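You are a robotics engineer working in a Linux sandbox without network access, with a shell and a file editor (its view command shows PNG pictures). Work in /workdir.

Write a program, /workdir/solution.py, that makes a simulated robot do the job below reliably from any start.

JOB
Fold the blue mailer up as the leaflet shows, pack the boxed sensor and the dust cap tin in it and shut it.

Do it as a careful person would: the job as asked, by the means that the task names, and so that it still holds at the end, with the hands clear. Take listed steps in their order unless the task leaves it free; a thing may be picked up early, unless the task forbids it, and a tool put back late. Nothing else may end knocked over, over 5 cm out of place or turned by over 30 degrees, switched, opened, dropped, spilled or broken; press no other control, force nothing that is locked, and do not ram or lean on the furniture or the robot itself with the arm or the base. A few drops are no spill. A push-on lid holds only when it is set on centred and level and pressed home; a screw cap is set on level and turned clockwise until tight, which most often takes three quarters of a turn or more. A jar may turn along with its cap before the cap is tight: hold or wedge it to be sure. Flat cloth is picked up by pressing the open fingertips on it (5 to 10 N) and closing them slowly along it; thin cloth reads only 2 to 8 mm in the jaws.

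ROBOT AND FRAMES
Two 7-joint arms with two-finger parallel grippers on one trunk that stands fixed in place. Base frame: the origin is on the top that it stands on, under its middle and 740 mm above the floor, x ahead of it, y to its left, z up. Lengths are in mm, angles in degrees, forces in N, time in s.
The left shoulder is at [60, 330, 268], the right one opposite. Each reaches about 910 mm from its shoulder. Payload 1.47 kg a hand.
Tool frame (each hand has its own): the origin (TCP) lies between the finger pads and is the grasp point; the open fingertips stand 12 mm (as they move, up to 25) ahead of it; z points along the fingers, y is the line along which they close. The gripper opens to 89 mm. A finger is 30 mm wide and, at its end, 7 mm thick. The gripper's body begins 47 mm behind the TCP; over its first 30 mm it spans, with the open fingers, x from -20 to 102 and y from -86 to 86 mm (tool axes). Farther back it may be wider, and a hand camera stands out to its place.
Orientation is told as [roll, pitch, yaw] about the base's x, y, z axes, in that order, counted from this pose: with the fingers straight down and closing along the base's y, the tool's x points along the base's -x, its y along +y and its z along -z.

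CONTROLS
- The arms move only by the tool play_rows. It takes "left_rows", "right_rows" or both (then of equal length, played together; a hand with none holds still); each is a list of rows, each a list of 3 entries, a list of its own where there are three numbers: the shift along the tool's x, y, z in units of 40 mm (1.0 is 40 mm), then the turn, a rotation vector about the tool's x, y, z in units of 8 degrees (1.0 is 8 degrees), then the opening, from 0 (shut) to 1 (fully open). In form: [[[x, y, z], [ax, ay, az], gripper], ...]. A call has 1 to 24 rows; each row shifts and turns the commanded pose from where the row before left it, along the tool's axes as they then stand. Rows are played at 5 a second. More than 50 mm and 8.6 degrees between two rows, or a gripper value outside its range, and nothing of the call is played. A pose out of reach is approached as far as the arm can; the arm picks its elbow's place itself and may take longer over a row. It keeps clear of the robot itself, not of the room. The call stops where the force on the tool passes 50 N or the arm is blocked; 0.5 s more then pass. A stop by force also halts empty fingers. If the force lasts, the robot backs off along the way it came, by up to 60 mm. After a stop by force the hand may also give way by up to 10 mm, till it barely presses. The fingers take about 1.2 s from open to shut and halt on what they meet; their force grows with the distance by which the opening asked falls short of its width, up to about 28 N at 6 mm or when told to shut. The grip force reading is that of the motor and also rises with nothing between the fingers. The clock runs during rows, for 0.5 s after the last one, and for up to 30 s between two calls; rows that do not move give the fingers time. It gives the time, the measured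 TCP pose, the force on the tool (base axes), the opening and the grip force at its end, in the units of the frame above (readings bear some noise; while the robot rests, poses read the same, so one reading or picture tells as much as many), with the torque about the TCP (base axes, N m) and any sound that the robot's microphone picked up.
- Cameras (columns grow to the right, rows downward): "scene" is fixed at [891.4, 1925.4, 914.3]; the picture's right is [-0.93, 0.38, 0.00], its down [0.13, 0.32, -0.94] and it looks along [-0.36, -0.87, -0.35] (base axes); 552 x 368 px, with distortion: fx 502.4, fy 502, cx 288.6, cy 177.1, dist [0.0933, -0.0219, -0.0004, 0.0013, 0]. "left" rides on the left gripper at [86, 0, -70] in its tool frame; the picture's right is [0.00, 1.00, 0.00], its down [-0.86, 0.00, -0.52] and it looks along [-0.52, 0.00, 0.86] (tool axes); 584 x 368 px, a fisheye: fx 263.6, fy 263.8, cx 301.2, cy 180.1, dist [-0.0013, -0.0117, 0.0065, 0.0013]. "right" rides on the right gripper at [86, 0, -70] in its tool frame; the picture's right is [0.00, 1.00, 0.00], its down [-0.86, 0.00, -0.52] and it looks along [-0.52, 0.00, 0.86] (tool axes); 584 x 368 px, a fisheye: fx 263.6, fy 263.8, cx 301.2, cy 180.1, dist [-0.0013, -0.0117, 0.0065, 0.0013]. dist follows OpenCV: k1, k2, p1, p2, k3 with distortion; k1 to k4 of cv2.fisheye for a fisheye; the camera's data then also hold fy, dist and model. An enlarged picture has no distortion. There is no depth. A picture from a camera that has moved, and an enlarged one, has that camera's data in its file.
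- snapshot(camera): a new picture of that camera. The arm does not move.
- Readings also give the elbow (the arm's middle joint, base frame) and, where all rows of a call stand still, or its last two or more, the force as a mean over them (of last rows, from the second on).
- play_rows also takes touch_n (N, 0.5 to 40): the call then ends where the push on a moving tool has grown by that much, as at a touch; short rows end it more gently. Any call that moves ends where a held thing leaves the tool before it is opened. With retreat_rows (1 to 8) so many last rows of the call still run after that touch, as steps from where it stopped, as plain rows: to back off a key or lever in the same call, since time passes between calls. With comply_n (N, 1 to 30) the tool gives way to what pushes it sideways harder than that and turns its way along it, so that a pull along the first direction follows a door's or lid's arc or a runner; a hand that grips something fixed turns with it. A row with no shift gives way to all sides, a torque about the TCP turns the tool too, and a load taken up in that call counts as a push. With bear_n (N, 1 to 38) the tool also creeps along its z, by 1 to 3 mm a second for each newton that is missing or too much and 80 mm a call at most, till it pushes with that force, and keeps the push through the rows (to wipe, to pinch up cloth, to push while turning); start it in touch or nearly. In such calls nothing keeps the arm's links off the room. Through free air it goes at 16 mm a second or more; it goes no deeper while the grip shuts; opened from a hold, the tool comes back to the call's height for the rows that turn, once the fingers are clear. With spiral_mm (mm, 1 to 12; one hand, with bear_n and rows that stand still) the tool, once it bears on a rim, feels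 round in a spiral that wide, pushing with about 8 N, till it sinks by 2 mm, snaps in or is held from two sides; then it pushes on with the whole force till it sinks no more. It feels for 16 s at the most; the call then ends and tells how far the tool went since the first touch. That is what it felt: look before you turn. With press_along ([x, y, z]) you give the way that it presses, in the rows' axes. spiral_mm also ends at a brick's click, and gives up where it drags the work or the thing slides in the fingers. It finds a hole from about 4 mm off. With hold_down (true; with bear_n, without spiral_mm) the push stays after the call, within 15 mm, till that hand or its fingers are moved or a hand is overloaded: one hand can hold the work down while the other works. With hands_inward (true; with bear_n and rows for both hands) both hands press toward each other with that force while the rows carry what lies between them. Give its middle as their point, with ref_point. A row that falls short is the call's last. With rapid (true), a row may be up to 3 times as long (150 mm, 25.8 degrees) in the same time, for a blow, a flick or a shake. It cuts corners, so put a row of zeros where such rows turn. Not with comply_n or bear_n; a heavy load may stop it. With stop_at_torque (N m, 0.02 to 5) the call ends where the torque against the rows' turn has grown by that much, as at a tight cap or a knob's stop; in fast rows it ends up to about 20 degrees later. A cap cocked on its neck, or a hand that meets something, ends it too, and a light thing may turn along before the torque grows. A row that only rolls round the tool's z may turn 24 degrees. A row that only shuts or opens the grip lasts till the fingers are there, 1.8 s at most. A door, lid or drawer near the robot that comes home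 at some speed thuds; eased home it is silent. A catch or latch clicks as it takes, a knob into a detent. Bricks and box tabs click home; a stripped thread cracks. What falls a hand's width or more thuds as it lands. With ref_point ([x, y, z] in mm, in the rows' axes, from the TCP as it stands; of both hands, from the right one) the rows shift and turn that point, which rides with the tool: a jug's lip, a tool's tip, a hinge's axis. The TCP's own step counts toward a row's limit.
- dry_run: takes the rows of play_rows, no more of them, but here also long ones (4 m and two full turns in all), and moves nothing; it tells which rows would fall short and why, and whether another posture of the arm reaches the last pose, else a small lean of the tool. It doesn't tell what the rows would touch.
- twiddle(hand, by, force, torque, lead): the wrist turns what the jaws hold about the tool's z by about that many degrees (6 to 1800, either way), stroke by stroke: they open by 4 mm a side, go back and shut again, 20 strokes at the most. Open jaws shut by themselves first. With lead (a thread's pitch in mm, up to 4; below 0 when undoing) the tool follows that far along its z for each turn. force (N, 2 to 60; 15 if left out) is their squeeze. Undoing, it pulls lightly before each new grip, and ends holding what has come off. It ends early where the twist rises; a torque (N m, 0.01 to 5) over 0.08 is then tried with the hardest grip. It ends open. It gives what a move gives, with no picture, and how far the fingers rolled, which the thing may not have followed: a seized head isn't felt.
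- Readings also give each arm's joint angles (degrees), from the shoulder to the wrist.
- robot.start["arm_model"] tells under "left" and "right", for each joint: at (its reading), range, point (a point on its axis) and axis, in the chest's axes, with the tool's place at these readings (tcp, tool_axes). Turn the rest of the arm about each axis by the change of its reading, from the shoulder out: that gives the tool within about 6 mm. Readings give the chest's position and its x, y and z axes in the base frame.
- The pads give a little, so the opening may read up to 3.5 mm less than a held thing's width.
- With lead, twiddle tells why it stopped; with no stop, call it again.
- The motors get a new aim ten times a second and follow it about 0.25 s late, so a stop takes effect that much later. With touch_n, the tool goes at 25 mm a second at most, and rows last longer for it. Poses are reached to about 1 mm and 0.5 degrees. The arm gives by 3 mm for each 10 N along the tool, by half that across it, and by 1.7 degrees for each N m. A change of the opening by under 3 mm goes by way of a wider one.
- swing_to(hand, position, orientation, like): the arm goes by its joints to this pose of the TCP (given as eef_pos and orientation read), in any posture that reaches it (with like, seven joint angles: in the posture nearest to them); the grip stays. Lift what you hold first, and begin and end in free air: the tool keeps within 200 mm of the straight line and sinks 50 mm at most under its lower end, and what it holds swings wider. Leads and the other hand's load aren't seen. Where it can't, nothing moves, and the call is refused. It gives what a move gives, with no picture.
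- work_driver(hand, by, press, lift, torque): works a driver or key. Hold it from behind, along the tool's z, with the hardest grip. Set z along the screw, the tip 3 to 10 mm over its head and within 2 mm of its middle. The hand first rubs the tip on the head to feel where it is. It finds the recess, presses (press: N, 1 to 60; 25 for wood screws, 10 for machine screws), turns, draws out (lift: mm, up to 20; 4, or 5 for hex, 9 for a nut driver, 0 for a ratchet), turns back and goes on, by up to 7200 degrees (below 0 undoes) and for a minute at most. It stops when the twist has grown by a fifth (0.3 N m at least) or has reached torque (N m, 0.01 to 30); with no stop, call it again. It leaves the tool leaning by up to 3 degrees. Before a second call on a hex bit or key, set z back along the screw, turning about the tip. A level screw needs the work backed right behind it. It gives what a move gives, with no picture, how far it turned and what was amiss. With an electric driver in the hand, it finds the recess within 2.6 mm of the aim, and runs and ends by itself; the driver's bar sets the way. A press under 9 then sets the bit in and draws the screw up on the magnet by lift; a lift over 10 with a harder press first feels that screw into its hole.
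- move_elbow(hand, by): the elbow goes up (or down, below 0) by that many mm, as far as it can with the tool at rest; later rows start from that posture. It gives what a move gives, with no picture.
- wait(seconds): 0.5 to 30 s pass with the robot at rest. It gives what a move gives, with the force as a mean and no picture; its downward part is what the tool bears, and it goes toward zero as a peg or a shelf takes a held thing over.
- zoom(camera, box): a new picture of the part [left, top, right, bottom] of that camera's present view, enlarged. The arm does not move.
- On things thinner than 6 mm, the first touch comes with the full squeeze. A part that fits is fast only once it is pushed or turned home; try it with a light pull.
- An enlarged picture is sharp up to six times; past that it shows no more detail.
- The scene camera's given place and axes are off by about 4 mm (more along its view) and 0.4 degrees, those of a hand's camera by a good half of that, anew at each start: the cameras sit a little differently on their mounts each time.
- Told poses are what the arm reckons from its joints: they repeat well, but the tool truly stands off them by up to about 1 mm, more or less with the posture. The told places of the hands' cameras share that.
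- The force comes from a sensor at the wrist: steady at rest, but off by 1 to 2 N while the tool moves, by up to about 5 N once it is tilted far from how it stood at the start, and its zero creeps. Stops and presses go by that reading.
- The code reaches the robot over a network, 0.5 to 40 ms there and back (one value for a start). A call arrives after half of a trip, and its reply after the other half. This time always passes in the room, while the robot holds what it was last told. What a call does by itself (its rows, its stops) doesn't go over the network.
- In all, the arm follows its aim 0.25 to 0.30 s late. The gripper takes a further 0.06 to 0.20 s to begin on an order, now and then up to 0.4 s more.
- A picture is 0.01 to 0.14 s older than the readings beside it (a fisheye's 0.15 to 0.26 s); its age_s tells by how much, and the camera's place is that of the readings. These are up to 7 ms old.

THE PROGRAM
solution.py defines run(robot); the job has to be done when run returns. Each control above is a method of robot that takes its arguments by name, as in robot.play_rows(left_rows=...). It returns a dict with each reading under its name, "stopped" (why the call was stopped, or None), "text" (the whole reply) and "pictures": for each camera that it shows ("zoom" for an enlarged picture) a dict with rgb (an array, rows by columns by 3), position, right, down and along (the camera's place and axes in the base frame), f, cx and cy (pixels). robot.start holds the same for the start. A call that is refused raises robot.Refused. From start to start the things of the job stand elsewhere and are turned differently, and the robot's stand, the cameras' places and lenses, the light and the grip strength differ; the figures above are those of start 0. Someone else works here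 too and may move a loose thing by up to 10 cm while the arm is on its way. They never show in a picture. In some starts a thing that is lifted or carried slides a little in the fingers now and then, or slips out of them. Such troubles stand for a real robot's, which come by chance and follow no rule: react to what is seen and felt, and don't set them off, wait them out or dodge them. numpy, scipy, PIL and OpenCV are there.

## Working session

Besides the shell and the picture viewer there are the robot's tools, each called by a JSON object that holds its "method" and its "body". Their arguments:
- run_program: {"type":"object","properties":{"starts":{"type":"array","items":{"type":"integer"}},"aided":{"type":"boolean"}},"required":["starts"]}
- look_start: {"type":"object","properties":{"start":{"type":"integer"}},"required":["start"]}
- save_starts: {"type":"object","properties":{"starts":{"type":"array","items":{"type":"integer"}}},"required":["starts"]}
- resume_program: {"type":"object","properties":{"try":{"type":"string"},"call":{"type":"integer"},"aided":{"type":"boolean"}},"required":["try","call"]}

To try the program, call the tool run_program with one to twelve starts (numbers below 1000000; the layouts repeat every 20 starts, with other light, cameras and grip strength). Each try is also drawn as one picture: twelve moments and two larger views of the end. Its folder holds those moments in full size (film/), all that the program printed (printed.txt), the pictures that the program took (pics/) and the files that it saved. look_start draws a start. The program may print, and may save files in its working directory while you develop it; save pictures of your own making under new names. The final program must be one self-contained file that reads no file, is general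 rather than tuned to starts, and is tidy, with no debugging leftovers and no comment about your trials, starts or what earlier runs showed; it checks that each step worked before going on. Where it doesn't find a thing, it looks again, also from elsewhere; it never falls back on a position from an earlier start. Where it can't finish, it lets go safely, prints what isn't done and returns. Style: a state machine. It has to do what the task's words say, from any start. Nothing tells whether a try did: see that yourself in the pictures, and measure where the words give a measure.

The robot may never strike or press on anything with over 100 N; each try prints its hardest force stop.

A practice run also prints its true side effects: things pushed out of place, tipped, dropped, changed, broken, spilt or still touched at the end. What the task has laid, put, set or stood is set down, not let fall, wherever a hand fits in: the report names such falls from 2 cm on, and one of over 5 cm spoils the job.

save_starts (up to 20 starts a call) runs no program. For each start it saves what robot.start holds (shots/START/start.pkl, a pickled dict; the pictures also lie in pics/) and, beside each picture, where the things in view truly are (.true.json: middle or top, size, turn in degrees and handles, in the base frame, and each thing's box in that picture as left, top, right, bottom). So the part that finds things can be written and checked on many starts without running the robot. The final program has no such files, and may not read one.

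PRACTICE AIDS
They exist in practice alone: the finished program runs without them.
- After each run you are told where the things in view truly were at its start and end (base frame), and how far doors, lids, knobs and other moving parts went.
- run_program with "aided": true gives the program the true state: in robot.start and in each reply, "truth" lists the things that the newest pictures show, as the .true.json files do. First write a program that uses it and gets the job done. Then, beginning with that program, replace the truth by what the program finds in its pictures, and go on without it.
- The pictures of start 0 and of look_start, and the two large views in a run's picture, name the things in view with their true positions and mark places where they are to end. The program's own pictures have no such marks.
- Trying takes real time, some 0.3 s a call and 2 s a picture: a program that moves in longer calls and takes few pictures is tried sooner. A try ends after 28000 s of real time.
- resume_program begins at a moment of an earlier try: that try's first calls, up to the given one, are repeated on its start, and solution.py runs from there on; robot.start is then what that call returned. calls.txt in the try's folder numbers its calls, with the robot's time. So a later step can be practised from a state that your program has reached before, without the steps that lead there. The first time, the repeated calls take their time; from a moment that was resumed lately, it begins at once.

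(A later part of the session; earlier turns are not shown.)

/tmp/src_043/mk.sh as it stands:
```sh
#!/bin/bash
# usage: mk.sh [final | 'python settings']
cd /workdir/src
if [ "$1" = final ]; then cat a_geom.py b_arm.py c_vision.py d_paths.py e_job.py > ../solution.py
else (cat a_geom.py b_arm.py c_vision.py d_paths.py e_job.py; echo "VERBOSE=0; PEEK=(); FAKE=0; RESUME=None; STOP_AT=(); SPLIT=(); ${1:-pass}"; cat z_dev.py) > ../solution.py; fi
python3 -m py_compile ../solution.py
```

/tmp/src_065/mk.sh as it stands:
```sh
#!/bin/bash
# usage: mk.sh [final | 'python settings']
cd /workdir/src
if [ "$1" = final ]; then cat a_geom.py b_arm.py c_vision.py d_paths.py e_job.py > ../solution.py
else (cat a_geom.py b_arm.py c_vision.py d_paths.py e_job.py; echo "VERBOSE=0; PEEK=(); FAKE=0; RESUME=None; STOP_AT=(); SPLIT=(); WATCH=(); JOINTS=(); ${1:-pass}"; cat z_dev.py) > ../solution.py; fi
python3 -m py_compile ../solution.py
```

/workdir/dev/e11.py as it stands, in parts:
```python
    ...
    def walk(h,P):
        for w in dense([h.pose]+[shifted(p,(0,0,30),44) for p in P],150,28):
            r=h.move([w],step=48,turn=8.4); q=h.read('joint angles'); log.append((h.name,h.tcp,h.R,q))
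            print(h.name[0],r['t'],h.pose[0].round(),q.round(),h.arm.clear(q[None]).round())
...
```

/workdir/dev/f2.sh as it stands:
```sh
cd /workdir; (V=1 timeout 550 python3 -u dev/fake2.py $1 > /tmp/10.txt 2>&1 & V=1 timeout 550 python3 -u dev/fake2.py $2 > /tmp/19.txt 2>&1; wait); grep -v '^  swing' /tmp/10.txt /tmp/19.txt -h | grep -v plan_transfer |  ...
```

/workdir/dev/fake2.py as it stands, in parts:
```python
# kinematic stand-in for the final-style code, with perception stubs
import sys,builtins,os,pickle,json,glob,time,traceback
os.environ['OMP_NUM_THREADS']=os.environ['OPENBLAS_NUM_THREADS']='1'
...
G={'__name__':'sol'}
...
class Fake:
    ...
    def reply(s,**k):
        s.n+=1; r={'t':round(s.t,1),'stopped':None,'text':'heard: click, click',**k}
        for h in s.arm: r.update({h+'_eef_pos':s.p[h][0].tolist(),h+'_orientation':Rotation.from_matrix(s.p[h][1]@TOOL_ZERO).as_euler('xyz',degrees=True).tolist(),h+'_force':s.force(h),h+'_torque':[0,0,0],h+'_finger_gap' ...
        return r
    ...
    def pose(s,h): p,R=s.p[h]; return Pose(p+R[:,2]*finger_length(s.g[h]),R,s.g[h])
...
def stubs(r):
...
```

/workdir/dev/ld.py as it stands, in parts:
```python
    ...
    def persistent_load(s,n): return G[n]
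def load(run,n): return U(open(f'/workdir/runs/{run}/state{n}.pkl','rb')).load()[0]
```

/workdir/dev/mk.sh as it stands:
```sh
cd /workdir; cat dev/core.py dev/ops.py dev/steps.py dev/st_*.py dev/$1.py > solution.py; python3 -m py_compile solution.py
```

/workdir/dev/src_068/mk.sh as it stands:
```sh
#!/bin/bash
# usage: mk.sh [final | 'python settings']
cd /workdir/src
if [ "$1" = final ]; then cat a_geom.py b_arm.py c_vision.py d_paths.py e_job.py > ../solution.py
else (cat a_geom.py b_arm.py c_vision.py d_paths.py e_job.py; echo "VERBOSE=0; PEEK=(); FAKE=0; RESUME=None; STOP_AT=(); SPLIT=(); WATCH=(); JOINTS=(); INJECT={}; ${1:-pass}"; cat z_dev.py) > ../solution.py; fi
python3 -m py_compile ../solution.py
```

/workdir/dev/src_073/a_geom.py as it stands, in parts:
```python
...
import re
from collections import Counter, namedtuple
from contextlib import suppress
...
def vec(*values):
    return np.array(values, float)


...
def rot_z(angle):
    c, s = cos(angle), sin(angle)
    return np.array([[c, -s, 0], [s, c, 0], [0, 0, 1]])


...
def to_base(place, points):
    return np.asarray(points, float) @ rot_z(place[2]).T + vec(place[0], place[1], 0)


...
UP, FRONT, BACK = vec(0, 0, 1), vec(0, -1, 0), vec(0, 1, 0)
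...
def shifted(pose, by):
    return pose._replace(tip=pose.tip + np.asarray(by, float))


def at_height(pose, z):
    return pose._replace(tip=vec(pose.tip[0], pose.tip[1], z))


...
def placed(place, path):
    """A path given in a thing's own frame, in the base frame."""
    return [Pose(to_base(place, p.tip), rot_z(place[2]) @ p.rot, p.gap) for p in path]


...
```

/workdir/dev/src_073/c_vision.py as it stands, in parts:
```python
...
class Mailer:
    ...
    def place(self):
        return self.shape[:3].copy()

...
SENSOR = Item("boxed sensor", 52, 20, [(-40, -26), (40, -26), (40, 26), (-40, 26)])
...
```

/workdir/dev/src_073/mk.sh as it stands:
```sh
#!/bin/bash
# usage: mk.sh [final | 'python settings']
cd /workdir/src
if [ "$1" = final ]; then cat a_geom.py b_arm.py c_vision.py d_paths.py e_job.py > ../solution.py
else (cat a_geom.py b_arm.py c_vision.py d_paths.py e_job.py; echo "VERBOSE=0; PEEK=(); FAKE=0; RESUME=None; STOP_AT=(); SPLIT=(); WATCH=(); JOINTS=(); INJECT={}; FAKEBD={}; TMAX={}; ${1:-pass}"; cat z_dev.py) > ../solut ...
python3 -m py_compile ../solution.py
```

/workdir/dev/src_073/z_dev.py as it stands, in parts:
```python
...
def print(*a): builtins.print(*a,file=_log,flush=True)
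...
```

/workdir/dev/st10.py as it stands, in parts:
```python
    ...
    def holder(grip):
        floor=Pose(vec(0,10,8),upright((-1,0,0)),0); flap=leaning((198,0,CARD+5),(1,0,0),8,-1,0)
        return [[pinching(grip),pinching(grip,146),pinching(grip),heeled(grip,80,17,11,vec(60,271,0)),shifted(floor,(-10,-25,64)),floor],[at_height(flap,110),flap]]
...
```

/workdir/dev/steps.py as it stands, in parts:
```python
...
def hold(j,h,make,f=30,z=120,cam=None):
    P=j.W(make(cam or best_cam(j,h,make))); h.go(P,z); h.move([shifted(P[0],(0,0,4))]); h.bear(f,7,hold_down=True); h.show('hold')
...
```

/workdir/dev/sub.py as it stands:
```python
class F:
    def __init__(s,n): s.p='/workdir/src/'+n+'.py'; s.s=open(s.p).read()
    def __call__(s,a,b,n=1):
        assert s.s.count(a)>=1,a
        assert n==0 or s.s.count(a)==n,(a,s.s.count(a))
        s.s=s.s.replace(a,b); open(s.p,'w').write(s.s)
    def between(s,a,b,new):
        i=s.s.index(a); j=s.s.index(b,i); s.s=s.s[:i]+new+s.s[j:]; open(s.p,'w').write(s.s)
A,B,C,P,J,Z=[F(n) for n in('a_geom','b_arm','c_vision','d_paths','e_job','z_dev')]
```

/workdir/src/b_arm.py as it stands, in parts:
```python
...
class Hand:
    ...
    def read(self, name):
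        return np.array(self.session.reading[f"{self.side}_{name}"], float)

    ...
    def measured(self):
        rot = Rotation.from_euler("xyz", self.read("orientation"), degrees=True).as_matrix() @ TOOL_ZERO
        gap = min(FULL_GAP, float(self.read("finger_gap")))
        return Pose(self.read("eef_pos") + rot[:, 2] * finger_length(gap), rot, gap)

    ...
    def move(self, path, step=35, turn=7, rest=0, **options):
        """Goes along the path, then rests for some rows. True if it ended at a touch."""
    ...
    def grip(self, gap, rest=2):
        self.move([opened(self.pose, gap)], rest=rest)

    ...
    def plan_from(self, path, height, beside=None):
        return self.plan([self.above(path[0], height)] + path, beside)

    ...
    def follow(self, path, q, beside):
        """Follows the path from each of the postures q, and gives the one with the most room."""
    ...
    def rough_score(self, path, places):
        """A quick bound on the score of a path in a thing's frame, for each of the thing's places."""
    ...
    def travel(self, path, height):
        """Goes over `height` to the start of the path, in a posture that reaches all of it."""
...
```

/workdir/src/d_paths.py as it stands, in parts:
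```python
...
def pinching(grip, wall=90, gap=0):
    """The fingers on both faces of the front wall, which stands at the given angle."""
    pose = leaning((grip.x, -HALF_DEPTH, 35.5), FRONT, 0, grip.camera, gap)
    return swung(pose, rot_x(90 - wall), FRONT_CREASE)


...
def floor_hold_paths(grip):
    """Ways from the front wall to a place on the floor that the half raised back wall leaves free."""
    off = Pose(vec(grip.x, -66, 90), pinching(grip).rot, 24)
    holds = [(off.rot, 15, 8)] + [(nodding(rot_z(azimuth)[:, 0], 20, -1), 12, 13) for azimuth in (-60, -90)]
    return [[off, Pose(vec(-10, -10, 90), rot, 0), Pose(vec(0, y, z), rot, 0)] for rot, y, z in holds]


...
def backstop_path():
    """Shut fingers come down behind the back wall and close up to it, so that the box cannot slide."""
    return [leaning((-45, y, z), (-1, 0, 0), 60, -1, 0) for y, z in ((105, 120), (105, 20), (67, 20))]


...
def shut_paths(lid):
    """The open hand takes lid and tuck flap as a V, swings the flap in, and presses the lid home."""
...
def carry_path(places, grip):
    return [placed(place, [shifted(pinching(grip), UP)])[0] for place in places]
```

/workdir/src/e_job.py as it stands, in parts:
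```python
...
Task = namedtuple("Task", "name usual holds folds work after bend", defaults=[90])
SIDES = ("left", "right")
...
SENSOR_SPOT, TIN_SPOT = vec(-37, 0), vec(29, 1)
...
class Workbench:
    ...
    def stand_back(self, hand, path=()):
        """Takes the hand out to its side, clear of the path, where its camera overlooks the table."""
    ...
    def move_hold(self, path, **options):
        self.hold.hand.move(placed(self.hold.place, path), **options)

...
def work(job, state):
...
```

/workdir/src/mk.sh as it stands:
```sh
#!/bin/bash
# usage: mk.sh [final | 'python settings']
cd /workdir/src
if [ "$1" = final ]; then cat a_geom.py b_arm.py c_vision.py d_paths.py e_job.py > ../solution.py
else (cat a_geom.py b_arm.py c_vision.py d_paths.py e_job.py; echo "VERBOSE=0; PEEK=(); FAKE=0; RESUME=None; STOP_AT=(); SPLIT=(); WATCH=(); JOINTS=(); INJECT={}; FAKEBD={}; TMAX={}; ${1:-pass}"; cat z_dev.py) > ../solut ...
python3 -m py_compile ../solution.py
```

```bash
cd /workdir; ls runs/073_start10/state*; cat > dev/st12.py <<'E'
import sys; sys.argv=sys.argv[:1]
exec(open('/workdir/dev/fake2.py').read())
class U(pickle.Unpickler):
    def persistent_load(s,n): return G[n]
    def find_class(s,m,n):
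        return G[n] if n in G and m.split('.')[0] not in('numpy','builtins','collections') else super().find_class(m,n)
def resume(run,n,layout):
    job,name=U(open(f'/workdir/runs/{run}/state{n}.pkl','rb')).load()
    r=Fake(layout); r.no=layout; stubs(r); r.job=job; job.session.robot=r
    for h in job.hands:
        r.q[h.side]=h.posture; r.p[h.side]=(h.read('eef_pos'),h.measured.rot); r.g[h.side]=h.gap
    job.session.reading=r.reply(); job.retry=0
    return job,name,r
E
cat > /tmp/t.py <<'E'
exec(open('/workdir/dev/st12.py').read())
for run,n in (('073_start10',798),):
    job,name,r=resume(run,n,10)
    print(name,job.left.pose.tip,job.left.posture,job.right.pose.tip,job.right.posture)
    work(job,name)
E
V=1 python3 /tmp/t.py 2>&1 | sed 's/array//g' | cut -c1-200
```

```text
runs/073_start10/state0.pkl
runs/073_start10/state291.pkl
runs/073_start10/state35.pkl
runs/073_start10/state381.pkl
runs/073_start10/state403.pkl
runs/073_start10/state477.pkl
runs/073_start10/state553.pkl
runs/073_start10/state577.pkl
runs/073_start10/state645.pkl
runs/073_start10/state667.pkl
runs/073_start10/state743.pkl
runs/073_start10/state766.pkl
runs/073_start10/state798.pkl
runs/073_start10/state804.pkl
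runs/073_start10/state94.pkl
b_arm:360: UserWarning: Gimbal lock detected. Setting third angle to zero since it is not possible to uniquely determine all angles.
fold the right wing [357.  480.8 292. ] [[-59.1 -31.3  28.9 129.4   7.8  79.8  99.3]] [239.8 269.9 248.5] [[ 80.7  32.5 -11.4  65.6   6.   82.4  25.3]]
  WARN call 4 t 1 right {'arms': -8} ['pinch', 'go', 'stand_back', 'travel']
  swing right [ 290.  -480.   364.2] ['go', 'stand_back', 'travel']
    carry ('left', (0, -1), 1, ([ 360.,  280., -135.]))
  swing right [316.6  59.4 346.2] ['approach', 'go', 'travel']
    seek_station ('lid -1', Station(place=([340., 380.,  90.]), holder='left', grip=Grip(x=0, camera=1)), 18)
  swing right [ 290.  -480.   356.4] ['go', 'stand_back', 'travel']
    carry ('left', (-45, -1), 9, ([ 340.,  380., -270.]))
  swing left [395.5 380.  350.5] ['pinch', 'go', 'travel']
    carry ('left', (0, 1), 1, ([ 340.,  380., -270.]))
  swing right [240.8 156.6 474. ] ['fold_tuck', 'go', 'travel']
  swing right [ 290.  -480.   356.4] ['check_flaps', 'stand_back', 'travel']
    seek_station ('shut', Station(place=([235., 240., 123.]), holder='left', grip=Grip(x=0, camera=1)), 11)
    carry ('left', (0, 1), 7, ([ 235.,  240., -237.]))
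  swing right [177.3 136.1 282.6] ['shut', 'go', 'travel']
  swing left [168.8 197.  452.6] ['shut', 'travel']
  swing left [290.  480.  352.4] ['shut', 'stand_back', 'travel']
The mailer is folded, packed and shut.
```

```bash
cd /workdir; python3 - <<'E'
exec(open('/workdir/dev/sub.py').read())
P('''def heeled(grip,''','''def release_path(grip):
    """Up off the front wall, and out ahead of it."""
    return [shifted(pinching(grip, 90, 24), by) for by in (UP * 38, UP * 48 + FRONT * 50)]


def heeled(grip,''')
J("""            hand, ahead = self.hold.hand, rot_z(self.hold.place[2]) @ FRONT
            hand.grip(24, rest=1)
            hand.move([shifted(hand.pose, UP * 38), shifted(hand.pose, UP * 48 + ahead * 50)])
""","""            hand = self.hold.hand
            if hand.pose.tip[1] * hand.other.sign > FAR_ACROSS:
                self.stand_back(hand.other, [hand.pose])
            hand.grip(24, rest=1)
            self.move_hold(release_path(self.hold.grip))
""")
J("""placed(places[-1], [pinching(grip, bend if last else 90)])""","""placed(places[-1], [pinching(grip, bend)] if last else release_path(grip))""")
J("""LANE = 210 ""","""FAR_ACROSS = 200          # how far a hand may be on the other one's side without their arms meeting
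LANE = 210 """)
Z("if j.session.reading['t']>600: raise SystemExit","if j.session.reading['t']>750: raise SystemExit")
Z("TMAX.get(name,1500)","TMAX.get(name,1750)")
E
grep -n 'let_go\|self.hold = ' src/e_job.py; bash dev/f2.sh 10 19 | grep -v 'shove no' | grep -v '^==\|slide_toward\|shove' 
```

```text
87:        self.mailer = self.table = self.bare = self.hold = None
132:            self.hold = None
422:        self.hold = Hold(hand, grip, self.mailer.place)
432:        self.hold = Hold(hand, grip, places[-1])
444:    def let_go(self):
451:            self.hold = None
500:            self.let_go()
513:        self.let_go()
797:            self.let_go()
836:        self.hold = None
#### start 10
    seek_station ('front wall', Station(place=([280., 280.,   0.]), holder='left', grip=Grip(x=0, camera=1)), 24)
    seek_station ('set', Station(place=([280., 280., 345.]), holder='left', grip=Grip(x=40, camera=1)), 22)
    carry ('left', (40, 1), 2, ([280., 280., -15.]))
    seek_station ('back wall', Station(place=([305., 350., 324.]), holder='right', grip=Grip(x=55, camera=-1)), 11)
    carry ('right', (55, -1), 3, ([305., 350., -36.]))
    seek_station ('side -1', Station(place=([215., 100., 240.]), holder='right', grip=Grip(x=55, camera=1)), 5)
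    carry ('left', (45, 1), 2, ([313.9, 372.2, -60.7]))
    carry ('left', (45, 1), 16, ([ 215.,  100., -120.]))
    carry ('right', (55, 1), 1, ([ 215.,  100., -120.]))
  WARN call 625 t 806 left {'ik': -1, 'arms': -3} ['lock_side', 'seat_tabs']
  WARN call 626 t 808 left {'arms': -1} ['lock_side', 'seat_tabs']
    seek_station ('side 1', Station(place=([290., 230.,  90.]), holder='right', grip=Grip(x=-55, camera=-1)), 14)
    carry ('left', (-45, -1), 10, ([ 290.,  230., -270.]))
    carry ('right', (-55, -1), 1, ([ 290.,  230., -270.]))
    seek_station ('pack', Station(place=([260.,  80.,  30.]), holder='right', grip=Grip(x=-55, camera=-1)), 25)
    carry ('right', (-45, 1), 7, ([ 260.,   80., -330.]))
    carry ('right', (-55, -1), 1, ([ 260.,   80., -330.]))
    seek_station ('lid 1', Station(place=([360., 280., 225.]), holder='left', grip=Grip(x=0, camera=-1)), 21)
    carry ('left', (-45, -1), 5, ([ 262.2,  160. , -405. ]))
    carry ('left', (0, -1), 9, ([ 360.,  280., -495.]))
    seek_station ('lid -1', Station(place=([340., 380.,  90.]), holder='left', grip=Grip(x=0, camera=1)), 18)
    carry ('left', (-45, -1), 9, ([ 340.,  380., -630.]))
    carry ('left', (0, 1), 1, ([ 340.,  380., -630.]))
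b_arm:360: UserWarning: Gimbal lock detected. Setting third angle to zero since it is not possible to uniquely determine all angles.
    seek_station ('shut', Station(place=([240., 240., 120.]), holder='left', grip=Grip(x=0, camera=1)), 10)
    carry ('left', (0, 1), 7, ([ 240.,  240., -600.]))
The mailer is folded, packed and shut.
t 1269 calls 973 swings 33 warns 2 cpu 208
#### start 19
    seek_station ('front wall', Station(place=([260., 220.,   0.]), holder='left', grip=Grip(x=0, camera=1)), 23)
    seek_station ('set', Station(place=([240.,  40., 135.]), holder='left', grip=Grip(x=40, camera=-1)), 24)
    carry ('left', (40, -1), 9, ([240.,  40., 135.]))
    seek_station ('back wall', Station(place=([320., 340., 315.]), holder='right', grip=Grip(x=55, camera=-1)), 15)
    carry ('right', (45, 1), 15, ([320., 340., -45.]))
    carry ('right', (55, -1), 1, ([320., 340., -45.]))
    seek_station ('side -1', Station(place=([245.,  80., 237.]), holder='right', grip=Grip(x=55, camera=1)), 5)
    carry ('right', (45, -1), 14, ([ 245.,   80., -123.]))
    carry ('right', (55, 1), 1, ([ 245.,   80., -123.]))
  WARN call 477 t 634 left {'ik': -1, 'arms': -3} ['lock_side', 'seat_tabs']
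  WARN call 478 t 635 left {'arms': -1} ['lock_side', 'seat_tabs']
    seek_station ('side 1', Station(place=([275., 100.,  75.]), holder='right', grip=Grip(x=-55, camera=-1)), 13)
    carry ('right', (-55, -1), 11, ([ 275.,  100., -285.]))
    seek_station ('pack', Station(place=([260.,  80.,  90.]), holder='right', grip=Grip(x=-55, camera=-1)), 25)
    carry ('right', (-55, -1), 1, ([ 260.,   80., -270.]))
    seek_station ('lid 1', Station(place=([280., 100.,  30.]), holder='right', grip=Grip(x=0, camera=-1)), 21)
    carry ('right', (-45, 1), 4, ([ 280.,  100., -330.]))
    carry ('right', (0, -1), 1, ([ 280.,  100., -330.]))
    seek_station ('lid -1', Station(place=([280., 160., 120.]), holder='left', grip=Grip(x=0, camera=1)), 19)
    carry ('left', (0, 1), 6, ([ 280.,  160., -240.]))
b_arm:360: UserWarning: Gimbal lock detected. Setting third angle to zero since it is not possible to uniquely determine all angles.
    seek_station ('shut', Station(place=([340., 220., 120.]), holder='left', grip=Grip(x=0, camera=1)), 20)
    carry ('left', (0, 1), 4, ([ 340.,  220., -240.]))
The mailer is folded, packed and shut.
t 1000 calls 742 swings 22 warns 2 cpu 239
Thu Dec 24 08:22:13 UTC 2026
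```

```bash
cd /workdir; sed -n 40,400p src/c_vision.py
```

```text
        "tuck": Panel("lid", ridge, "+x", both_sides([(71.7, ridge)] + corner))}
    for s, sign, axis in ((1, "+", "-y"), (-1, "-", "+y")):
        for name, parent, x, outline in (
                ("front ear", "front", 85, mirrored(ear, 1, -1)),
                ("back ear", "back", 85, ear),
                ("outer", "floor", HALF_WIDTH, strip(HALF_WIDTH, 54.8, 149.4, 54.8)),
                ("top", "outer" + sign, 149.4, strip(149.4, 50.5, 156.2, 50.5)),
                ("inner", "top" + sign, 156.2, strip(156.2, 50.5, 214.6, 47.5)),
                ("wing", "lid", 77, wing)):
            panels[name + sign] = Panel(parent, s * x, axis, mirrored(outline, s))
    return panels


PANELS = cutting_pattern()
CREASES = list(PANELS)


def outline_samples():
    """Points along all outlines, with their directions and the numbers of their panels."""
    points, directions, owners = [], [], []
    for number, panel in enumerate(PANELS.values()):
        corners = np.array([(x, y, CARD / 2) for x, y in panel.outline])
        if np.cross(corners, np.roll(corners, -1, 0))[:, 2].sum() < 0:
            corners = corners[::-1]
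        for a, b in zip(corners, np.roll(corners, -1, 0)):
            count = int(np.linalg.norm(b - a) / 7) + 1
            points += [a + (b - a) * t for t in np.r_[0, (np.arange(count) + 0.5) / count]]
            directions += [0 * a] + [unit(b - a)] * count
            owners += [number] * (count + 1)
    return np.array(points), np.array(directions), np.array(owners)


OUTLINE, OUTLINE_WAY, OUTLINE_PANEL = outline_samples()


def panel_frames(shape):
    """Each panel's turn and shift; shape is the mailer's place followed by its crease angles."""
    frames = {"table": (rot_z(shape[2]), vec(shape[0], shape[1], 0))}
    for name, angle in zip(CREASES, shape[3:]):
        parent, point, axis, _ = PANELS[name]
        angle = angle if axis[0] == "+" else -angle
        fold, hinge = ((rot_x(angle), vec(0, point, CARD / 2)) if axis[1] == "x"
                       else (rot_y(angle), vec(point, 0, CARD / 2)))
        rot, shift = frames[parent]
        frames[name] = rot @ fold, shift + rot @ (hinge - fold @ hinge)
    return [np.array(part) for part in zip(*map(frames.get, PANELS))]


def on_panels(shape, points, owners):
    rots, shifts = panel_frames(shape)
    return np.einsum("nij,nj->ni", rots[owners], points) + shifts[owners]


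class Mailer:
    """What is known of the mailer: its place and crease angles, and how unsure each angle is."""

    def __init__(self, place):
        self.shape = np.r_[place, np.zeros(len(CREASES))]
        self.slack = np.zeros(len(CREASES))

    @property
    def place(self):
        return self.shape[:3].copy()

    def __getitem__(self, crease):
        return self.shape[3 + CREASES.index(crease)]

    def expect(self, crease, angle, slack):
        self.shape[3 + CREASES.index(crease)], self.slack[CREASES.index(crease)] = angle, slack

    def expect_all(self, guess):
        for crease, (angle, slack) in guess.items():
            self.expect(crease, angle, slack)

    def outline(self):
        return on_panels(self.shape, OUTLINE, OUTLINE_PANEL)

    def outline_with(self, fold):
        """The outline in the mailer's own frame, with some creases at other angles."""
        return on_panels([0, 0, 0] + [fold.get(crease, self[crease]) for crease in CREASES], OUTLINE, OUTLINE_PANEL)

    def path(self, poses):
        return placed(self.place, poses)


Item = namedtuple("Item", "name width height outline")
SENSOR = Item("boxed sensor", 52, 20, [(-40, -26), (40, -26), (40, 26), (-40, 26)])
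TIN = Item("dust cap tin", 50, 17, [(25 * cos(a), 25 * sin(a)) for a in range(0, 360, 15)])
SENSOR_BAND = [(-40, 11), (40, 11), (40, 26), (-40, 26)]
SENSOR_LABEL = [(-40, -26), (40, -26), (40, 11), (-40, 11)]


# ---------------------------------------------------------------- seeing

def ramp(value, zero, one):
    return np.clip((value - zero) / (one - zero), 0, 1)


class View:
    """A hand camera's picture, as maps of how much each pixel looks like each material."""

    def __init__(self, hand, picture):
        self.hand, self.picture, self.tool = hand, picture, hand.measured.rot
        self.axes = np.column_stack([picture[key] for key in ("right", "down", "along")])
        red, green, blue = cv2.split(cv2.GaussianBlur(picture["rgb"].astype("f"), (0, 0), 0.7) + 6)
        g, b = green / red, blue / red
        lit = ramp(red, 50, 70)
        card = ramp(b, 1.3, 1.6) * ramp(g, 1.12, 1.27)
        warm = ramp(b, 0.8, 0.68) * lit
        tin = ramp(g, 0.64, 0.5) * lit
        band = ramp(g, 0.7, 0.6) * ramp(blue / green, 0.8, 0.68) * lit
        white = ramp(b, 0.62, 0.82) * ramp(b, 1.5, 1.2) * lit
        self.blueness = blue - red
        self.maps = {"card": card - warm, "tin": tin, "band": band, "white": white,
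                     "carton": np.minimum(white + band, 1),
                     "yellow": (warm > 0.5) * (green - blue) / np.maximum(red - blue, 1)}

    def eye(self):
        return self.picture["position"] + self.tool @ self.hand.mount_error[:3]

    def project(self, points):
        """Pixel places of base-frame points."""
        axes = turn_matrix(self.tool @ self.hand.mount_error[3:]) @ self.axes
        x, y, z = np.moveaxis((points - self.eye()) @ axes, -1, 0)
        radius = np.hypot(x, y) + 1e-9
        angle = np.minimum(np.arctan2(radius, z), 1.5)
        scale = angle * np.polyval([*self.picture["dist"][::-1], 1], angle ** 2) / radius
        return np.stack([self.picture["f"] * x * scale + self.picture["cx"],
                         self.picture["fy"] * y * scale + self.picture["cy"]], -1)

    def cover(self, polygons):
        mask = np.zeros(self.blueness.shape, np.uint8)
        for polygon in polygons:
            cv2.fillPoly(mask, [np.round(polygon * 16).astype(np.int32)], 1, shift=4)
        return mask

    def total(self, material, mask):
        return cv2.mean(self.maps[material], mask)[0] * cv2.countNonZero(mask)

    def silhouette(self, shape):
        faces = [self.project(on_panels(shape, OUTLINE + UP * z, OUTLINE_PANEL))
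                 for z in (-CARD / 2, CARD / 2)]
        return self.cover(face[OUTLINE_PANEL == n] for face in faces for n in range(len(PANELS)))


def read_pixels(image, pixels):
    return cv2.remap(image, pixels.astype("f"), None, cv2.INTER_LINEAR)


class TableMap:
    """A grid over the table, on which the views are laid and shapes are sought."""

    CELL, CORNER, SIZE = 4.0, vec(-200, -660), (260, 350)

    def __init__(self, views):
        self.views = views
        self.cells = np.stack(np.meshgrid(*map(np.arange, self.SIZE)), -1) * self.CELL + self.CORNER

    def layers(self, material, z):
        points = np.dstack([self.cells, np.full(self.cells.shape[:2], z)])
        return np.array([read_pixels(v.maps[material], v.project(points)) for v in self.views])

    def bare(self):
        """The cells where some view shows the table's wood, which is yellower than the floor's."""
        near = (abs(self.cells - vec(200, 0)) < vec(100, 400)).all(-1)
        bare = np.zeros(near.shape, bool)
        for layer in self.layers("yellow", 0):
            wood = layer[near & (layer > 0.2)]
            if len(wood) > 100:
                bare |= cv2.medianBlur(layer, 5) > np.median(wood) - 0.08
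        return bare

    def overlap(self, layer, outlines, yaw):
        """For a shape laid with its origin on each cell, the mean of the layer under it."""
        corners = [np.array(o) @ rot_z(yaw)[:2, :2].T / self.CELL for o in outlines]
        reach = int(max(abs(c).max() for c in corners)) + 1
        stencil = np.zeros((2 * reach + 1,) * 2, "f")
        for c in corners:
            cv2.fillPoly(stencil, [np.round((c + reach) * 16).astype(np.int32)], 1, shift=4)
        return cv2.filter2D(layer, -1, stencil / stencil.sum(), borderType=cv2.BORDER_CONSTANT)

    def peak(self, score_at, yaws):
        scores = np.array([score_at(yaw) for yaw in yaws])
        k, row, column = np.unravel_index(scores.argmax(), scores.shape)
        return np.r_[self.cells[row, column], yaws[k]], scores.max()

    def seek_blank(self):
        card = self.layers("card", CARD).mean(0)
        outlines = [panel.outline for panel in PANELS.values()]
        return self.peak(lambda yaw: self.overlap(card, outlines, yaw), range(0, 360, 6))

    def far_edge(self, beyond):
        """The x at which the table's wood ends."""
        wood, ahead = self.bare().sum(0), self.cells[0, :-4, 0]
        return ahead[np.argmax((wood[:-4] - wood[4:]) * (ahead > beyond))]

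    def seek_leaflet(self):
        """Its paper hides the table's wood, which shows in front of it and at both of its ends."""
        def box(x0, x1, y0, y1):
            return [(x0, y0), (x1, y0), (x1, y1), (x0, y1)]

        depth, width, _ = LEAFLET
        foot, front = box(-depth, -30, -width, width), box(-depth - 24, -depth, -width, width)
        ends = [box(-depth, -60, end * width, end * (width + 24)) for end in (1, -1)]
        wood = self.bare().astype("f")
        white = (1 - wood) * self.layers("white", 0).max(0)
        paper = np.maximum(white, (1 - wood) * self.layers("card", 0).max(0))

        def score_at(yaw):
            hidden = self.overlap(paper, [foot], yaw) * ramp(self.overlap(white, [foot], yaw), 0.1, 0.3)
            return hidden * self.overlap(wood, [front], yaw) * (1 + self.overlap(wood, ends, yaw)) / 2

        return self.peak(score_at, np.arange(-45, 46, 1.5))

    def seek_item(self, item):
        if item is TIN:
            red = self.layers("tin", TIN.height).max(0)
            around = np.array(TIN.outline) * 2.2
            return self.peak(lambda yaw: self.overlap(red, [TIN.outline], yaw)
                             - 0.5 * self.overlap(red, [around], yaw), [0])
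        pairs = list(zip(self.layers("band", SENSOR.height), self.layers("white", SENSOR.height)))
        return self.peak(lambda yaw: np.max([np.sqrt(abs(self.overlap(band, [SENSOR_BAND], yaw)
                                                         * self.overlap(white, [SENSOR_LABEL], yaw)))
                                             for band, white in pairs], 0), range(0, 360, 10))


def climb(score, start, steps, halvings):
    """Pattern search for the greatest score."""
    point, best = np.array(start, float), score(start)
    for scale in 0.5 ** np.arange(halvings + 1):
        for _ in range(6):
            before = best
            for step in np.diag(steps * scale)[steps > 0]:
                for trial in (point + step, point - step):
                    value = score(trial)
                    if value > best:
                        point, best = trial, value
                        break
            if best == before:
                break
    return point, best


def fit_item(view, item, guess, foot=0.0):
    """The item's place, and the share of its outline that has its colour."""
    def solid(place, outline, heights):
        points = to_base(place, [(x, y, foot + z) for x, y in outline for z in heights])
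        return view.cover([cv2.convexHull(view.project(points).astype("f"))[:, 0]])

    def parts(place):
        body = solid(place, item.outline, (0, item.height))
        if item is TIN:
            return [("tin", body)]
        return [("carton", body), ("band", solid(place, SENSOR_BAND, (item.height,)))]

    def score(place):
        return sum(view.total(kind, mask) - 0.45 * cv2.countNonZero(mask) for kind, mask in parts(place))

    place, _ = climb(score, guess, vec(6, 6, 0 if item is TIN else 8), 4)
    return place, min(cv2.mean(view.maps[kind], mask)[0] for kind, mask in parts(place))


def silhouette_edges(view, shape, reach):
    """Outline points on the silhouette, and where the picture has the card's edge near them."""
    rots = panel_frames(shape)[0][OUTLINE_PANEL]
    sight = np.einsum("nji,nj->ni", rots, view.eye() - on_panels(shape, OUTLINE, OUTLINE_PANEL))
    cut_seen = np.sign((np.cross(OUTLINE_WAY, UP) * sight).sum(1))
    local = OUTLINE - UP * (cut_seen * np.sign(sight[:, 2]) * CARD / 2)[:, None]
    pixels = view.project(on_panels(shape, local, OUTLINE_PANEL))
    way = view.project(on_panels(shape, local + OUTLINE_WAY, OUTLINE_PANEL)) - pixels
    normals = way[:, ::-1] * vec(1, -1) / (np.linalg.norm(way, axis=1, keepdims=True) + 1e-9)

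    def across(image, offsets):
        return read_pixels(image, pixels[:, None] + normals[:, None] * offsets[:, None])

    covered = across(view.silhouette(shape).astype("f"), vec(-4, -2, 2.5, 5))
    outward = covered[:, :2].mean(1) - covered[:, 2:].mean(1)
    normals *= np.sign(outward)[:, None]
    offsets = np.arange(-reach - 3, reach + 3.1, 0.5)
    blueness, card = across(view.blueness, offsets), across(view.maps["card"], offsets)
    fall = blueness[:, :-4] - blueness[:, 4:]
    valid = (card[:, :-12] > 0.6) & (card[:, 12:] < -0.4)
    best = np.argmax(fall[:, 4:-4] * valid * (1 - 0.3 * abs(offsets[6:-6]) / reach), 1)
    window = best[:, None] + np.arange(9)
    weights = np.maximum(np.take_along_axis(fall, window, 1), 0) ** 2 + 1e-6
    found = (weights * offsets[2:-2][window]).sum(1) / weights.sum(1)
    in_sight = (abs(outward) > 0.8) & ((abs(card) > 0.4).mean(1) > 0.7)
    keep = in_sight & valid.any(1)
    edges = pixels + normals * found[:, None]
    return local[keep], OUTLINE_PANEL[keep], edges[keep], normals[keep], in_sight.sum()


Fit = namedtuple("Fit", "shape doubt agreement overlap")


def fit_mailer(views, shape, spread, hands=()):
    """Fits the shape to the views' edges, and with it the camera mounts of the given hands.

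    spread is how unsure each entry of the shape was. The result tells how unsure they are now,
    which share of the silhouette in sight lies on an edge, and how much card it covers.
    """
    prior = np.r_[shape, np.zeros(6 * len(hands))]
    spread = np.r_[spread, [2.3, 2.3, 2.3, 0.25, 0.25, 0.25] * len(hands)]
    free, count = np.flatnonzero(spread), len(shape)

    def overlap(trial):
        unlikely = ((trial - shape)[spread[:count] > 0] / spread[:count][spread[:count] > 0]) ** 2
        return sum(v.total("card", v.silhouette(trial)) for v in views) - 10 * unlikely.sum()

    def misses(values):
        for i, hand in enumerate(hands):
            hand.mount_error = values[count + 6 * i:count + 6 * i + 6]
        return np.concatenate([((view.project(on_panels(values[:count], local, owners)) - edges)
                                * normals).sum(1)
                               for view, (local, owners, edges, normals, _) in zip(views, matches)])

    values = prior.copy()
    values[:3], _ = climb(lambda place: overlap(np.r_[place, shape[3:]]), shape[:3], spread[:3], 2)
    values[:count], _ = climb(overlap, values[:count], np.minimum(spread[:count], 6), 1)
    for reach in (8, 6, 4, 3, 3, 2):
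        matches = [silhouette_edges(view, values[:count], reach) for view in views]
        for _ in range(2):
            nudged = np.array([misses(values + 0.01 * step) for step in np.eye(len(values))[free]])
            miss = misses(values)
            slope = (nudged - miss) / 0.01
            weights = 0.5 / (1 + (miss / (0.3 * reach)) ** 2) ** 2
            covariance = np.linalg.inv((slope * weights) @ slope.T + np.diag(spread[free] ** -2))
            values[free] -= covariance @ (slope @ (weights * miss)
                                          + (values - prior)[free] / spread[free] ** 2)
    doubt = np.zeros(len(values))
    doubt[free] = np.sqrt(np.diag(covariance))
    in_sight = sum(match[-1] for match in matches)
    return Fit(values[:count], doubt[:count], (abs(misses(values)) < 1.3).sum() / (in_sight + 5),
               sum(view.total("card", view.silhouette(values[:count])) for view in views))
```

```bash
cd /workdir; src/mk.sh final; awk 'length>120{print FILENAME":"FNR": "$0}' src/[a-e]_*.py; python3 -m pyflakes solution.py 2>&1 | head; python3 - <<'E'
import ast,re
s=open('/workdir/solution.py').read(); t=ast.parse(s)
names=set()
for n in ast.walk(t):
    if isinstance(n,(ast.FunctionDef,ast.ClassDef)): names.add(n.name)
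    if isinstance(n,ast.Name) and isinstance(n.ctx,ast.Store): names.add(n.id)
    if isinstance(n,ast.Attribute) and isinstance(n.ctx,ast.Store): names.add(n.attr)
    if isinstance(n,ast.alias): names.add(n.asname or n.name)
print([n for n in names if len(re.findall(r'\b'+re.escape(n)+r'\b',s))<2])
E
wc solution.py
```

```text
src/e_job.py:52:     return Task("shut", usual, list(product(SIDES, [usual.grip])), [{}], [[backstop_path()]], [[sum(shut_paths(0), [])]])
src/e_job.py:342:             gaps = [np.linalg.norm(spots[:, which, :2] - middle[:2], axis=-1) - radius for middle, radius, which in rounds]
src/e_job.py:396:             plans = [(hand.plan_from(placed(place, path), self.clear_height, beside), hand.rough_score(path, place[None])[0])
src/e_job.py:472:             later = carry_path(places, grip) + placed(places[-1], [pinching(grip, bend)] if last else release_path(grip))
src/e_job.py:526:         pads = [at_height(pose, 0).tip + pose.rot[:, 1] * s * 46 + pose.rot[:, 0] * t * 12 for s in (1, -1) for t in (1, -1)]
src/e_job.py:839:                         key=lambda path: min(5, holder.follow([holder.pose] + path, holder.posture, None).score)), rest=2)
src/e_job.py:983:             self.items[SENSOR.name] = np.r_[to_base(self.mailer.place, (*SENSOR_SPOT, 0))[:2], self.items[SENSOR.name][2]]
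src/e_job.py:1049:         hand.travel(self.mailer.path([at_height(catch[0], self.clear_height)] + catch + swing + home), self.clear_height)
python3.13: No module named pyflakes
['run', '__getitem__']
  2370  13363 113032 solution.py
```

```bash
cd /workdir; python3 - <<'E'
exec(open('/workdir/dev/sub.py').read())
J('''    return Task("shut", usual, list(product(SIDES, [usual.grip])), [{}], [[backstop_path()]], [[sum(shut_paths(0), [])]])''',
'''    closing = sum(shut_paths(0), [])
    return Task("shut", usual, list(product(SIDES, [usual.grip])), [{}], [[backstop_path()]], [[closing]])''')
J('''            gaps = [np.linalg.norm(spots[:, which, :2] - middle[:2], axis=-1) - radius for middle, radius, which in rounds]''',
'''            gaps = [np.linalg.norm(spots[:, which, :2] - middle[:2], axis=-1) - radius
                    for middle, radius, which in rounds]''')
J('''            plans = [(hand.plan_from(placed(place, path), self.clear_height, beside), hand.rough_score(path, place[None])[0])
                     for path in paths]''','''            plans = [(hand.plan_from(placed(place, path), self.clear_height, beside),
                      hand.rough_score(path, place[None])[0]) for path in paths]''')
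J('''            later = carry_path(places, grip) + placed(places[-1], [pinching(grip, bend)] if last else release_path(grip))''',
'''            ending = [pinching(grip, bend)] if last else release_path(grip)
            later = carry_path(places, grip) + placed(places[-1], ending)''')
J('''        pads = [at_height(pose, 0).tip + pose.rot[:, 1] * s * 46 + pose.rot[:, 0] * t * 12 for s in (1, -1) for t in (1, -1)]''',
'''        pads = [at_height(pose, 0).tip + pose.rot @ vec(x, y, 0) for x, y in product((12, -12), (46, -46))]''')
J('''        holder.move(max(map(self.mailer.path, floor_hold_paths(grip)),
                        key=lambda path: min(5, holder.follow([holder.pose] + path, holder.posture, None).score)), rest=2)''',
'''        hold = max(map(self.mailer.path, floor_hold_paths(grip)),
                   key=lambda path: min(5, holder.follow([holder.pose] + path, holder.posture, None).score))
        holder.move(hold, rest=2)''')
J('''            self.items[SENSOR.name] = np.r_[to_base(self.mailer.place, (*SENSOR_SPOT, 0))[:2], self.items[SENSOR.name][2]]''',
'''            self.items[SENSOR.name][:2] = to_base(self.mailer.place, (*SENSOR_SPOT, 0))[:2]''')
J('''        hand.travel(self.mailer.path([at_height(catch[0], self.clear_height)] + catch + swing + home), self.clear_height)''',
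'''        overhead = at_height(catch[0], self.clear_height)
        hand.travel(self.mailer.path([overhead] + catch + swing + home), self.clear_height)''')
E
(python3 dev/fake2.py 0 1 2 3 4 8 9 11 13 > /tmp/n1.txt 2>&1 & python3 dev/fake2.py 5 6 7 12 14 15 16 17 18 > /tmp/n2.txt 2>&1; wait); cat /tmp/n1.txt /tmp/n2.txt | grep -v 'Gimbal\|The mailer is' | paste -s | sed 's/####/\n/g' | cut -c1-260
```

```text
 start 0	t 642 calls 432 swings 17 warns 0 cpu 7	
 start 1	t 663 calls 452 swings 16 warns 0 cpu 6	
 start 2	t 717 calls 493 swings 18 warns 0 cpu 6	
 start 3	t 651 calls 435 swings 18 warns 0 cpu 5	
 start 4	t 638 calls 429 swings 12 warns 0 cpu 9	
 start 8	t 633 calls 428 swings 13 warns 0 cpu 5	
 start 9	t 639 calls 431 swings 16 warns 0 cpu 7	
 start 11	t 632 calls 428 swings 13 warns 0 cpu 6	
 start 13	t 675 calls 465 swings 13 warns 0 cpu 7	
 start 5	t 640 calls 431 swings 15 warns 0 cpu 8	
 start 6	t 636 calls 431 swings 15 warns 0 cpu 5	
 start 7	  WARN call 113 t 146 right {'ik': -1} ['pinch', 'go', 'stand_back', 'travel']	t 653 calls 433 swings 15 warns 1 cpu 5	
 start 12	t 717 calls 494 swings 19 warns 0 cpu 6	
 start 14	t 760 calls 528 swings 22 warns 0 cpu 12	
 start 15	t 639 calls 432 swings 17 warns 0 cpu 6	
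 start 16	t 652 calls 433 swings 15 warns 0 cpu 6	
 start 17	t 635 calls 428 swings 13 warns 0 cpu 4	
 start 18	t 636 calls 431 swings 15 warns 0 cpu 6
```

```bash
cd /workdir; rm -rf dev/src_074; cp -r src dev/src_074; src/mk.sh pass
```

```text
(no output)
```

{"method": "run_program", "body": {"starts": [50,59,70,79,90,99,40,42,44,47,53,74], "aided": true}}

```text
start 50: the program ran to its end; ended at 1762 s after 1064 calls; force stops 0; side effects: mailer front is still touched; picture: runs/074_start50/film.png
truly, at the start (base frame, mm): blue mailer middle [44.0, -161.0, 2.0], turned -167.0 degrees; boxed sensor middle [250.0, 42.0, 10.0], turned -131.0 degrees; blue mailer inside top [45.0, -165.0, 3.0], turned -167.0 degrees; dust cap tin middle [65.0, 183.0, 9.0], turned 28.0 degrees; leaflet middle [459.0, -83.0, 133.0], turned -101.0 degrees; blue mailer left inner wall middle [226.0, -120.0, 2.0], turned to 0.0 degrees (shut 90.0, open 0.0); blue mailer left wall top middle [193.0, -127.0, 2.0], turned to 0.0 degrees (shut 90.0, open 0.0); blue mailer left lid wing middle [178.0, -302.0, 2.0], turned to 0.0 degrees (shut 90.0, open 0.0); blue mailer tuck flap middle [99.0, -400.0, 2.0], turned to -0.0 degrees (shut 90.0, open 0.0); blue mailer left outer wall middle [160.0, -135.0, 2.0], turned to -0.0 degrees (shut 90.0, open 0.0); blue mailer left front ear middle [132.0, -57.0, 2.0], turned to -0.0 degrees (shut 90.0, open 0.0); blue mailer left back ear middle [168.0, -218.0, 2.0], turned to 0.0 degrees (shut 90.0, open 0.0); blue mailer lid middle [81.0, -324.0, 2.0], turned to -0.0 degrees (shut 90.0, open 0.0)
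truly, at the end (base frame, mm): blue mailer middle [341.0, 381.0, 2.0], turned 90.0 degrees; boxed sensor middle [342.0, 353.0, 13.0], turned -5.0 degrees; blue mailer inside top [337.0, 381.0, 3.0], turned 90.0 degrees; dust cap tin middle [336.0, 410.0, 12.0], turned -150.0 degrees; blue mailer front wall middle [394.0, 381.0, 32.0], turned to 90.5 degrees (shut 90.0, open 0.0); blue mailer left front ear middle [371.0, 297.0, 30.0], turned to 90.8 degrees (shut 90.0, open 0.0); blue mailer right front ear middle [371.0, 466.0, 30.0], turned to 89.5 degrees (shut 90.0, open 0.0); blue mailer right wall top middle [341.0, 467.0, 63.0], turned to 82.5 degrees (shut 90.0, open 0.0); blue mailer right inner wall middle [341.0, 463.0, 33.0], turned to 96.7 degrees (shut 90.0, open 0.0); blue mailer right outer wall middle [341.0, 470.0, 32.0], turned to 89.6 degrees (shut 90.0, open 0.0); blue mailer back wall middle [284.0, 381.0, 32.0], turned to 82.8 degrees (shut 90.0, open 0.0); blue mailer left lid wing middle [297.0, 307.0, 116.0], turned to 96.5 degrees (shut 90.0, open 0.0); blue mailer left inner wall middle [341.0, 276.0, 58.0], turned to 64.9 degrees (shut 90.0, open 0.0); blue mailer left back ear middle [307.0, 295.0, 33.0], turned to 86.5 degrees (shut 90.0, open 0.0); blue mailer right back ear middle [308.0, 466.0, 33.0], turned to 89.9 degrees (shut 90.0, open 0.0); blue mailer left outer wall middle [341.0, 270.0, 22.0], turned to 40.6 degrees (shut 90.0, open 0.0)
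truly, parts that move: blue mailer left inner wall turns from 90 (shut) to 0 (open) degrees: 0 at the start, 0 to 109.5 on the way, 64.9 at the end; blue mailer left wall top turns from 90 (shut) to 0 (open) degrees: 0 at the start, 0 to 97.7 on the way, 55.8 at the end; blue mailer left lid wing turns from 90 (shut) to 0 (open) degrees: 0 at the start, 0 to 163.4 on the way, 96.5 at the end; blue mailer tuck flap turns from 90 (shut) to 0 (open) degrees: -0 at the start, -0 to 93.5 on the way, 93.5 at the end; blue mailer left outer wall turns from 90 (shut) to 0 (open) degrees: -0 at the start, -0 to 90.4 on the way, 40.6 at the end; blue mailer left front ear turns from 90 (shut) to 0 (open) degrees: -0 at the start, -41.2 to 157.4 on the way, 90.8 at the end; blue mailer left back ear turns from 90 (shut) to 0 (open) degrees: 0 at the start, -27.8 to 150.2 on the way, 86.5 at the end; blue mailer lid turns from 90 (shut) to 0 (open) degrees: -0 at the start, -9.3 to 13.6 on the way, 13.6 at the end

start 59: the program ran to its end; ended at 1409 s after 828 calls; force stops 0; side effects: none; picture: runs/074_start59/film.png
truly, at the start (base frame, mm): blue mailer middle [97.0, -155.0, 2.0], turned -104.0 degrees; boxed sensor middle [315.0, 148.0, 10.0], turned 85.0 degrees; blue mailer inside top [101.0, -156.0, 3.0], turned -104.0 degrees; dust cap tin middle [279.0, -5.0, 9.0], turned -85.0 degrees; leaflet middle [567.0, -88.0, 133.0], turned -78.0 degrees; blue mailer tuck flap middle [334.0, -216.0, 2.0], turned to -0.0 degrees (shut 90.0, open 0.0); blue mailer right lid wing middle [234.0, -293.0, 2.0], turned to 0.0 degrees (shut 90.0, open 0.0); blue mailer lid middle [258.0, -196.0, 2.0], turned to -0.0 degrees (shut 90.0, open 0.0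); blue mailer left lid wing middle [283.0, -100.0, 2.0], turned to 0.0 degrees (shut 90.0, open 0.0); blue mailer right back ear middle [150.0, -281.0, 2.0], turned to 0.0 degrees (shut 90.0, open 0.0); blue mailer back wall middle [178.0, -176.0, 2.0], turned to -0.0 degrees (shut 90.0, open 0.0); blue mailer left back ear middle [204.0, -70.0, 2.0], turned to 0.0 degrees (shut 90.0, open 0.0)
truly, at the end (base frame, mm): blue mailer right wall top middle [302.0, 291.0, 62.0], turned to 93.3 degrees (shut 90.0, open 0.0); blue mailer right front ear middle [328.0, 307.0, 31.0], turned to 89.5 degrees (shut 90.0, open 0.0); blue mailer right outer wall middle [300.0, 294.0, 32.0], turned to 89.6 degrees (shut 90.0, open 0.0); blue mailer right lid wing middle [306.0, 282.0, 38.0], turned to 95.2 degrees (shut 90.0, open 0.0); blue mailer right inner wall middle [303.0, 288.0, 32.0], turned to 86.0 degrees (shut 90.0, open 0.0); blue mailer lid middle [345.0, 218.0, 60.0], turned to 91.3 degrees (shut 90.0, open 0.0); blue mailer front wall middle [392.0, 246.0, 32.0], turned to 89.1 degrees (shut 90.0, open 0.0); blue mailer tuck flap middle [389.0, 244.0, 31.0], turned to 88.3 degrees (shut 90.0, open 0.0); blue mailer back wall middle [300.0, 191.0, 32.0], turned to 91.3 degrees (shut 90.0, open 0.0)
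truly, parts that move: blue mailer tuck flap turns from 90 (shut) to 0 (open) degrees: -0 at the start, -0 to 112.1 on the way, 88.3 at the end; blue mailer right lid wing turns from 90 (shut) to 0 (open) degrees: 0 at the start, -18.8 to 162.5 on the way, 95.2 at the end; blue mailer lid turns from 90 (shut) to 0 (open) degrees: -0 at the start, -3.8 to 91.3 on the way, 91.3 at the end; blue mailer left lid wing turns from 90 (shut) to 0 (open) degrees: 0 at the start, -0.2 to 165.2 on the way, 96.8 at the end; blue mailer right back ear turns from 90 (shut) to 0 (open) degrees: 0 at the start, -27.8 to 153 on the way, 89.5 at the end; blue mailer back wall turns from 90 (shut) to 0 (open) degrees: -0 at the start, -0.1 to 148.1 on the way, 91.3 at the end; blue mailer left back ear turns from 90 (shut) to 0 (open) degrees: 0 at the start, -27.8 to 151.8 on the way, 89.5 at the end; blue mailer right outer wall turns from 90 (shut) to 0 (open) degrees: -0 at the start, -0 to 90.5 on the way, 89.6 at the end

start 70: the program ran to its end; ended at 756 s after 540 calls; force stops 0; side effects: none; picture: runs/074_start70/film.png
truly, at the start (base frame, mm): blue mailer middle [44.0, -161.0, 2.0], turned -167.0 degrees; boxed sensor middle [250.0, 42.0, 10.0], turned -131.0 degrees; blue mailer inside top [45.0, -165.0, 3.0], turned -167.0 degrees; dust cap tin middle [65.0, 183.0, 9.0], turned 28.0 degrees; leaflet middle [459.0, -83.0, 133.0], turned -101.0 degrees; blue mailer left inner wall middle [226.0, -120.0, 2.0], turned to 0.0 degrees (shut 90.0, open 0.0); blue mailer left wall top middle [193.0, -127.0, 2.0], turned to 0.0 degrees (shut 90.0, open 0.0); blue mailer left outer wall middle [160.0, -135.0, 2.0], turned to -0.0 degrees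 (shut 90.0, open 0.0); blue mailer left back ear middle [168.0, -218.0, 2.0], turned to 0.0 degrees (shut 90.0, open 0.0); blue mailer left front ear middle [132.0, -57.0, 2.0], turned to -0.0 degrees (shut 90.0, open 0.0); blue mailer tuck flap middle [99.0, -400.0, 2.0], turned to -0.0 degrees (shut 90.0, open 0.0); blue mailer left lid wing middle [178.0, -302.0, 2.0], turned to 0.0 degrees (shut 90.0, open 0.0)
truly, at the end (base frame, mm): blue mailer middle [285.0, 307.0, 2.0], turned -14.0 degrees; boxed sensor middle [255.0, -360.0, 10.0], turned -1.0 degrees; blue mailer inside top [286.0, 311.0, 3.0], turned -14.0 degrees; dust cap tin middle [331.0, -392.0, 9.0], turned 27.0 degrees; blue mailer right front ear middle [373.0, 211.0, 24.0], turned to 0.0 degrees (shut 90.0, open 0.0); blue mailer front wall middle [268.0, 237.0, 25.0], turned to 49.7 degrees (shut 90.0, open 0.0); blue mailer right outer wall middle [400.0, 279.0, 2.0], turned to -0.0 degrees (shut 90.0, open 0.0); blue mailer right wall top middle [433.0, 271.0, 2.0], turned to 0.0 degrees (shut 90.0, open 0.0); blue mailer left front ear middle [162.0, 263.0, 24.0], turned to 0.3 degrees (shut 90.0, open 0.0); blue mailer right inner wall middle [466.0, 263.0, 2.0], turned to 0.0 degrees (shut 90.0, open 0.0); blue mailer right back ear middle [410.0, 362.0, 2.0], turned to 0.5 degrees (shut 90.0, open 0.0); blue mailer back wall middle [305.0, 389.0, 2.0], turned to 0.0 degrees (shut 90.0, open 0.0); blue mailer left outer wall middle [169.0, 336.0, 2.0], turned to -0.0 degrees (shut 90.0, open 0.0); blue mailer left wall top middle [136.0, 344.0, 2.0], turned to 0.0 degrees (shut 90.0, open 0.0); leaflet middle [459.0, -83.0, 133.0], turned -101.0 degrees; blue mailer left back ear middle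 [199.0, 413.0, 2.0], turned to 0.7 degrees (shut 90.0, open 0.0)
truly, parts that move: blue mailer left inner wall turns from 90 (shut) to 0 (open) degrees: 0 at the start, 0 to 0.1 on the way, 0 at the end; blue mailer left wall top turns from 90 (shut) to 0 (open) degrees: 0 at the start, 0 to 0.6 on the way, 0 at the end; blue mailer left outer wall turns from 90 (shut) to 0 (open) degrees: -0 at the start, -0.1 to 0.2 on the way, -0 at the end; blue mailer left back ear turns from 90 (shut) to 0 (open) degrees: 0 at the start, 0 to 0.8 on the way, 0.7 at the end; blue mailer left front ear turns from 90 (shut) to 0 (open) degrees: -0 at the start, -0 to 0.3 on the way, 0.3 at the end; blue mailer tuck flap turns from 90 (shut) to 0 (open) degrees: -0 at the start, -0 to 0.3 on the way, 0 at the end; blue mailer left lid wing turns from 90 (shut) to 0 (open) degrees: 0 at the start, 0 to 1.1 on the way, 1 at the end; blue mailer back wall turns from 90 (shut) to 0 (open) degrees: -0 at the start, -0.1 to 0.8 on the way, 0 at the end

start 79: the program ran to its end; ended at 1398 s after 813 calls; force stops 0; side effects: none; picture: runs/074_start79/film.png
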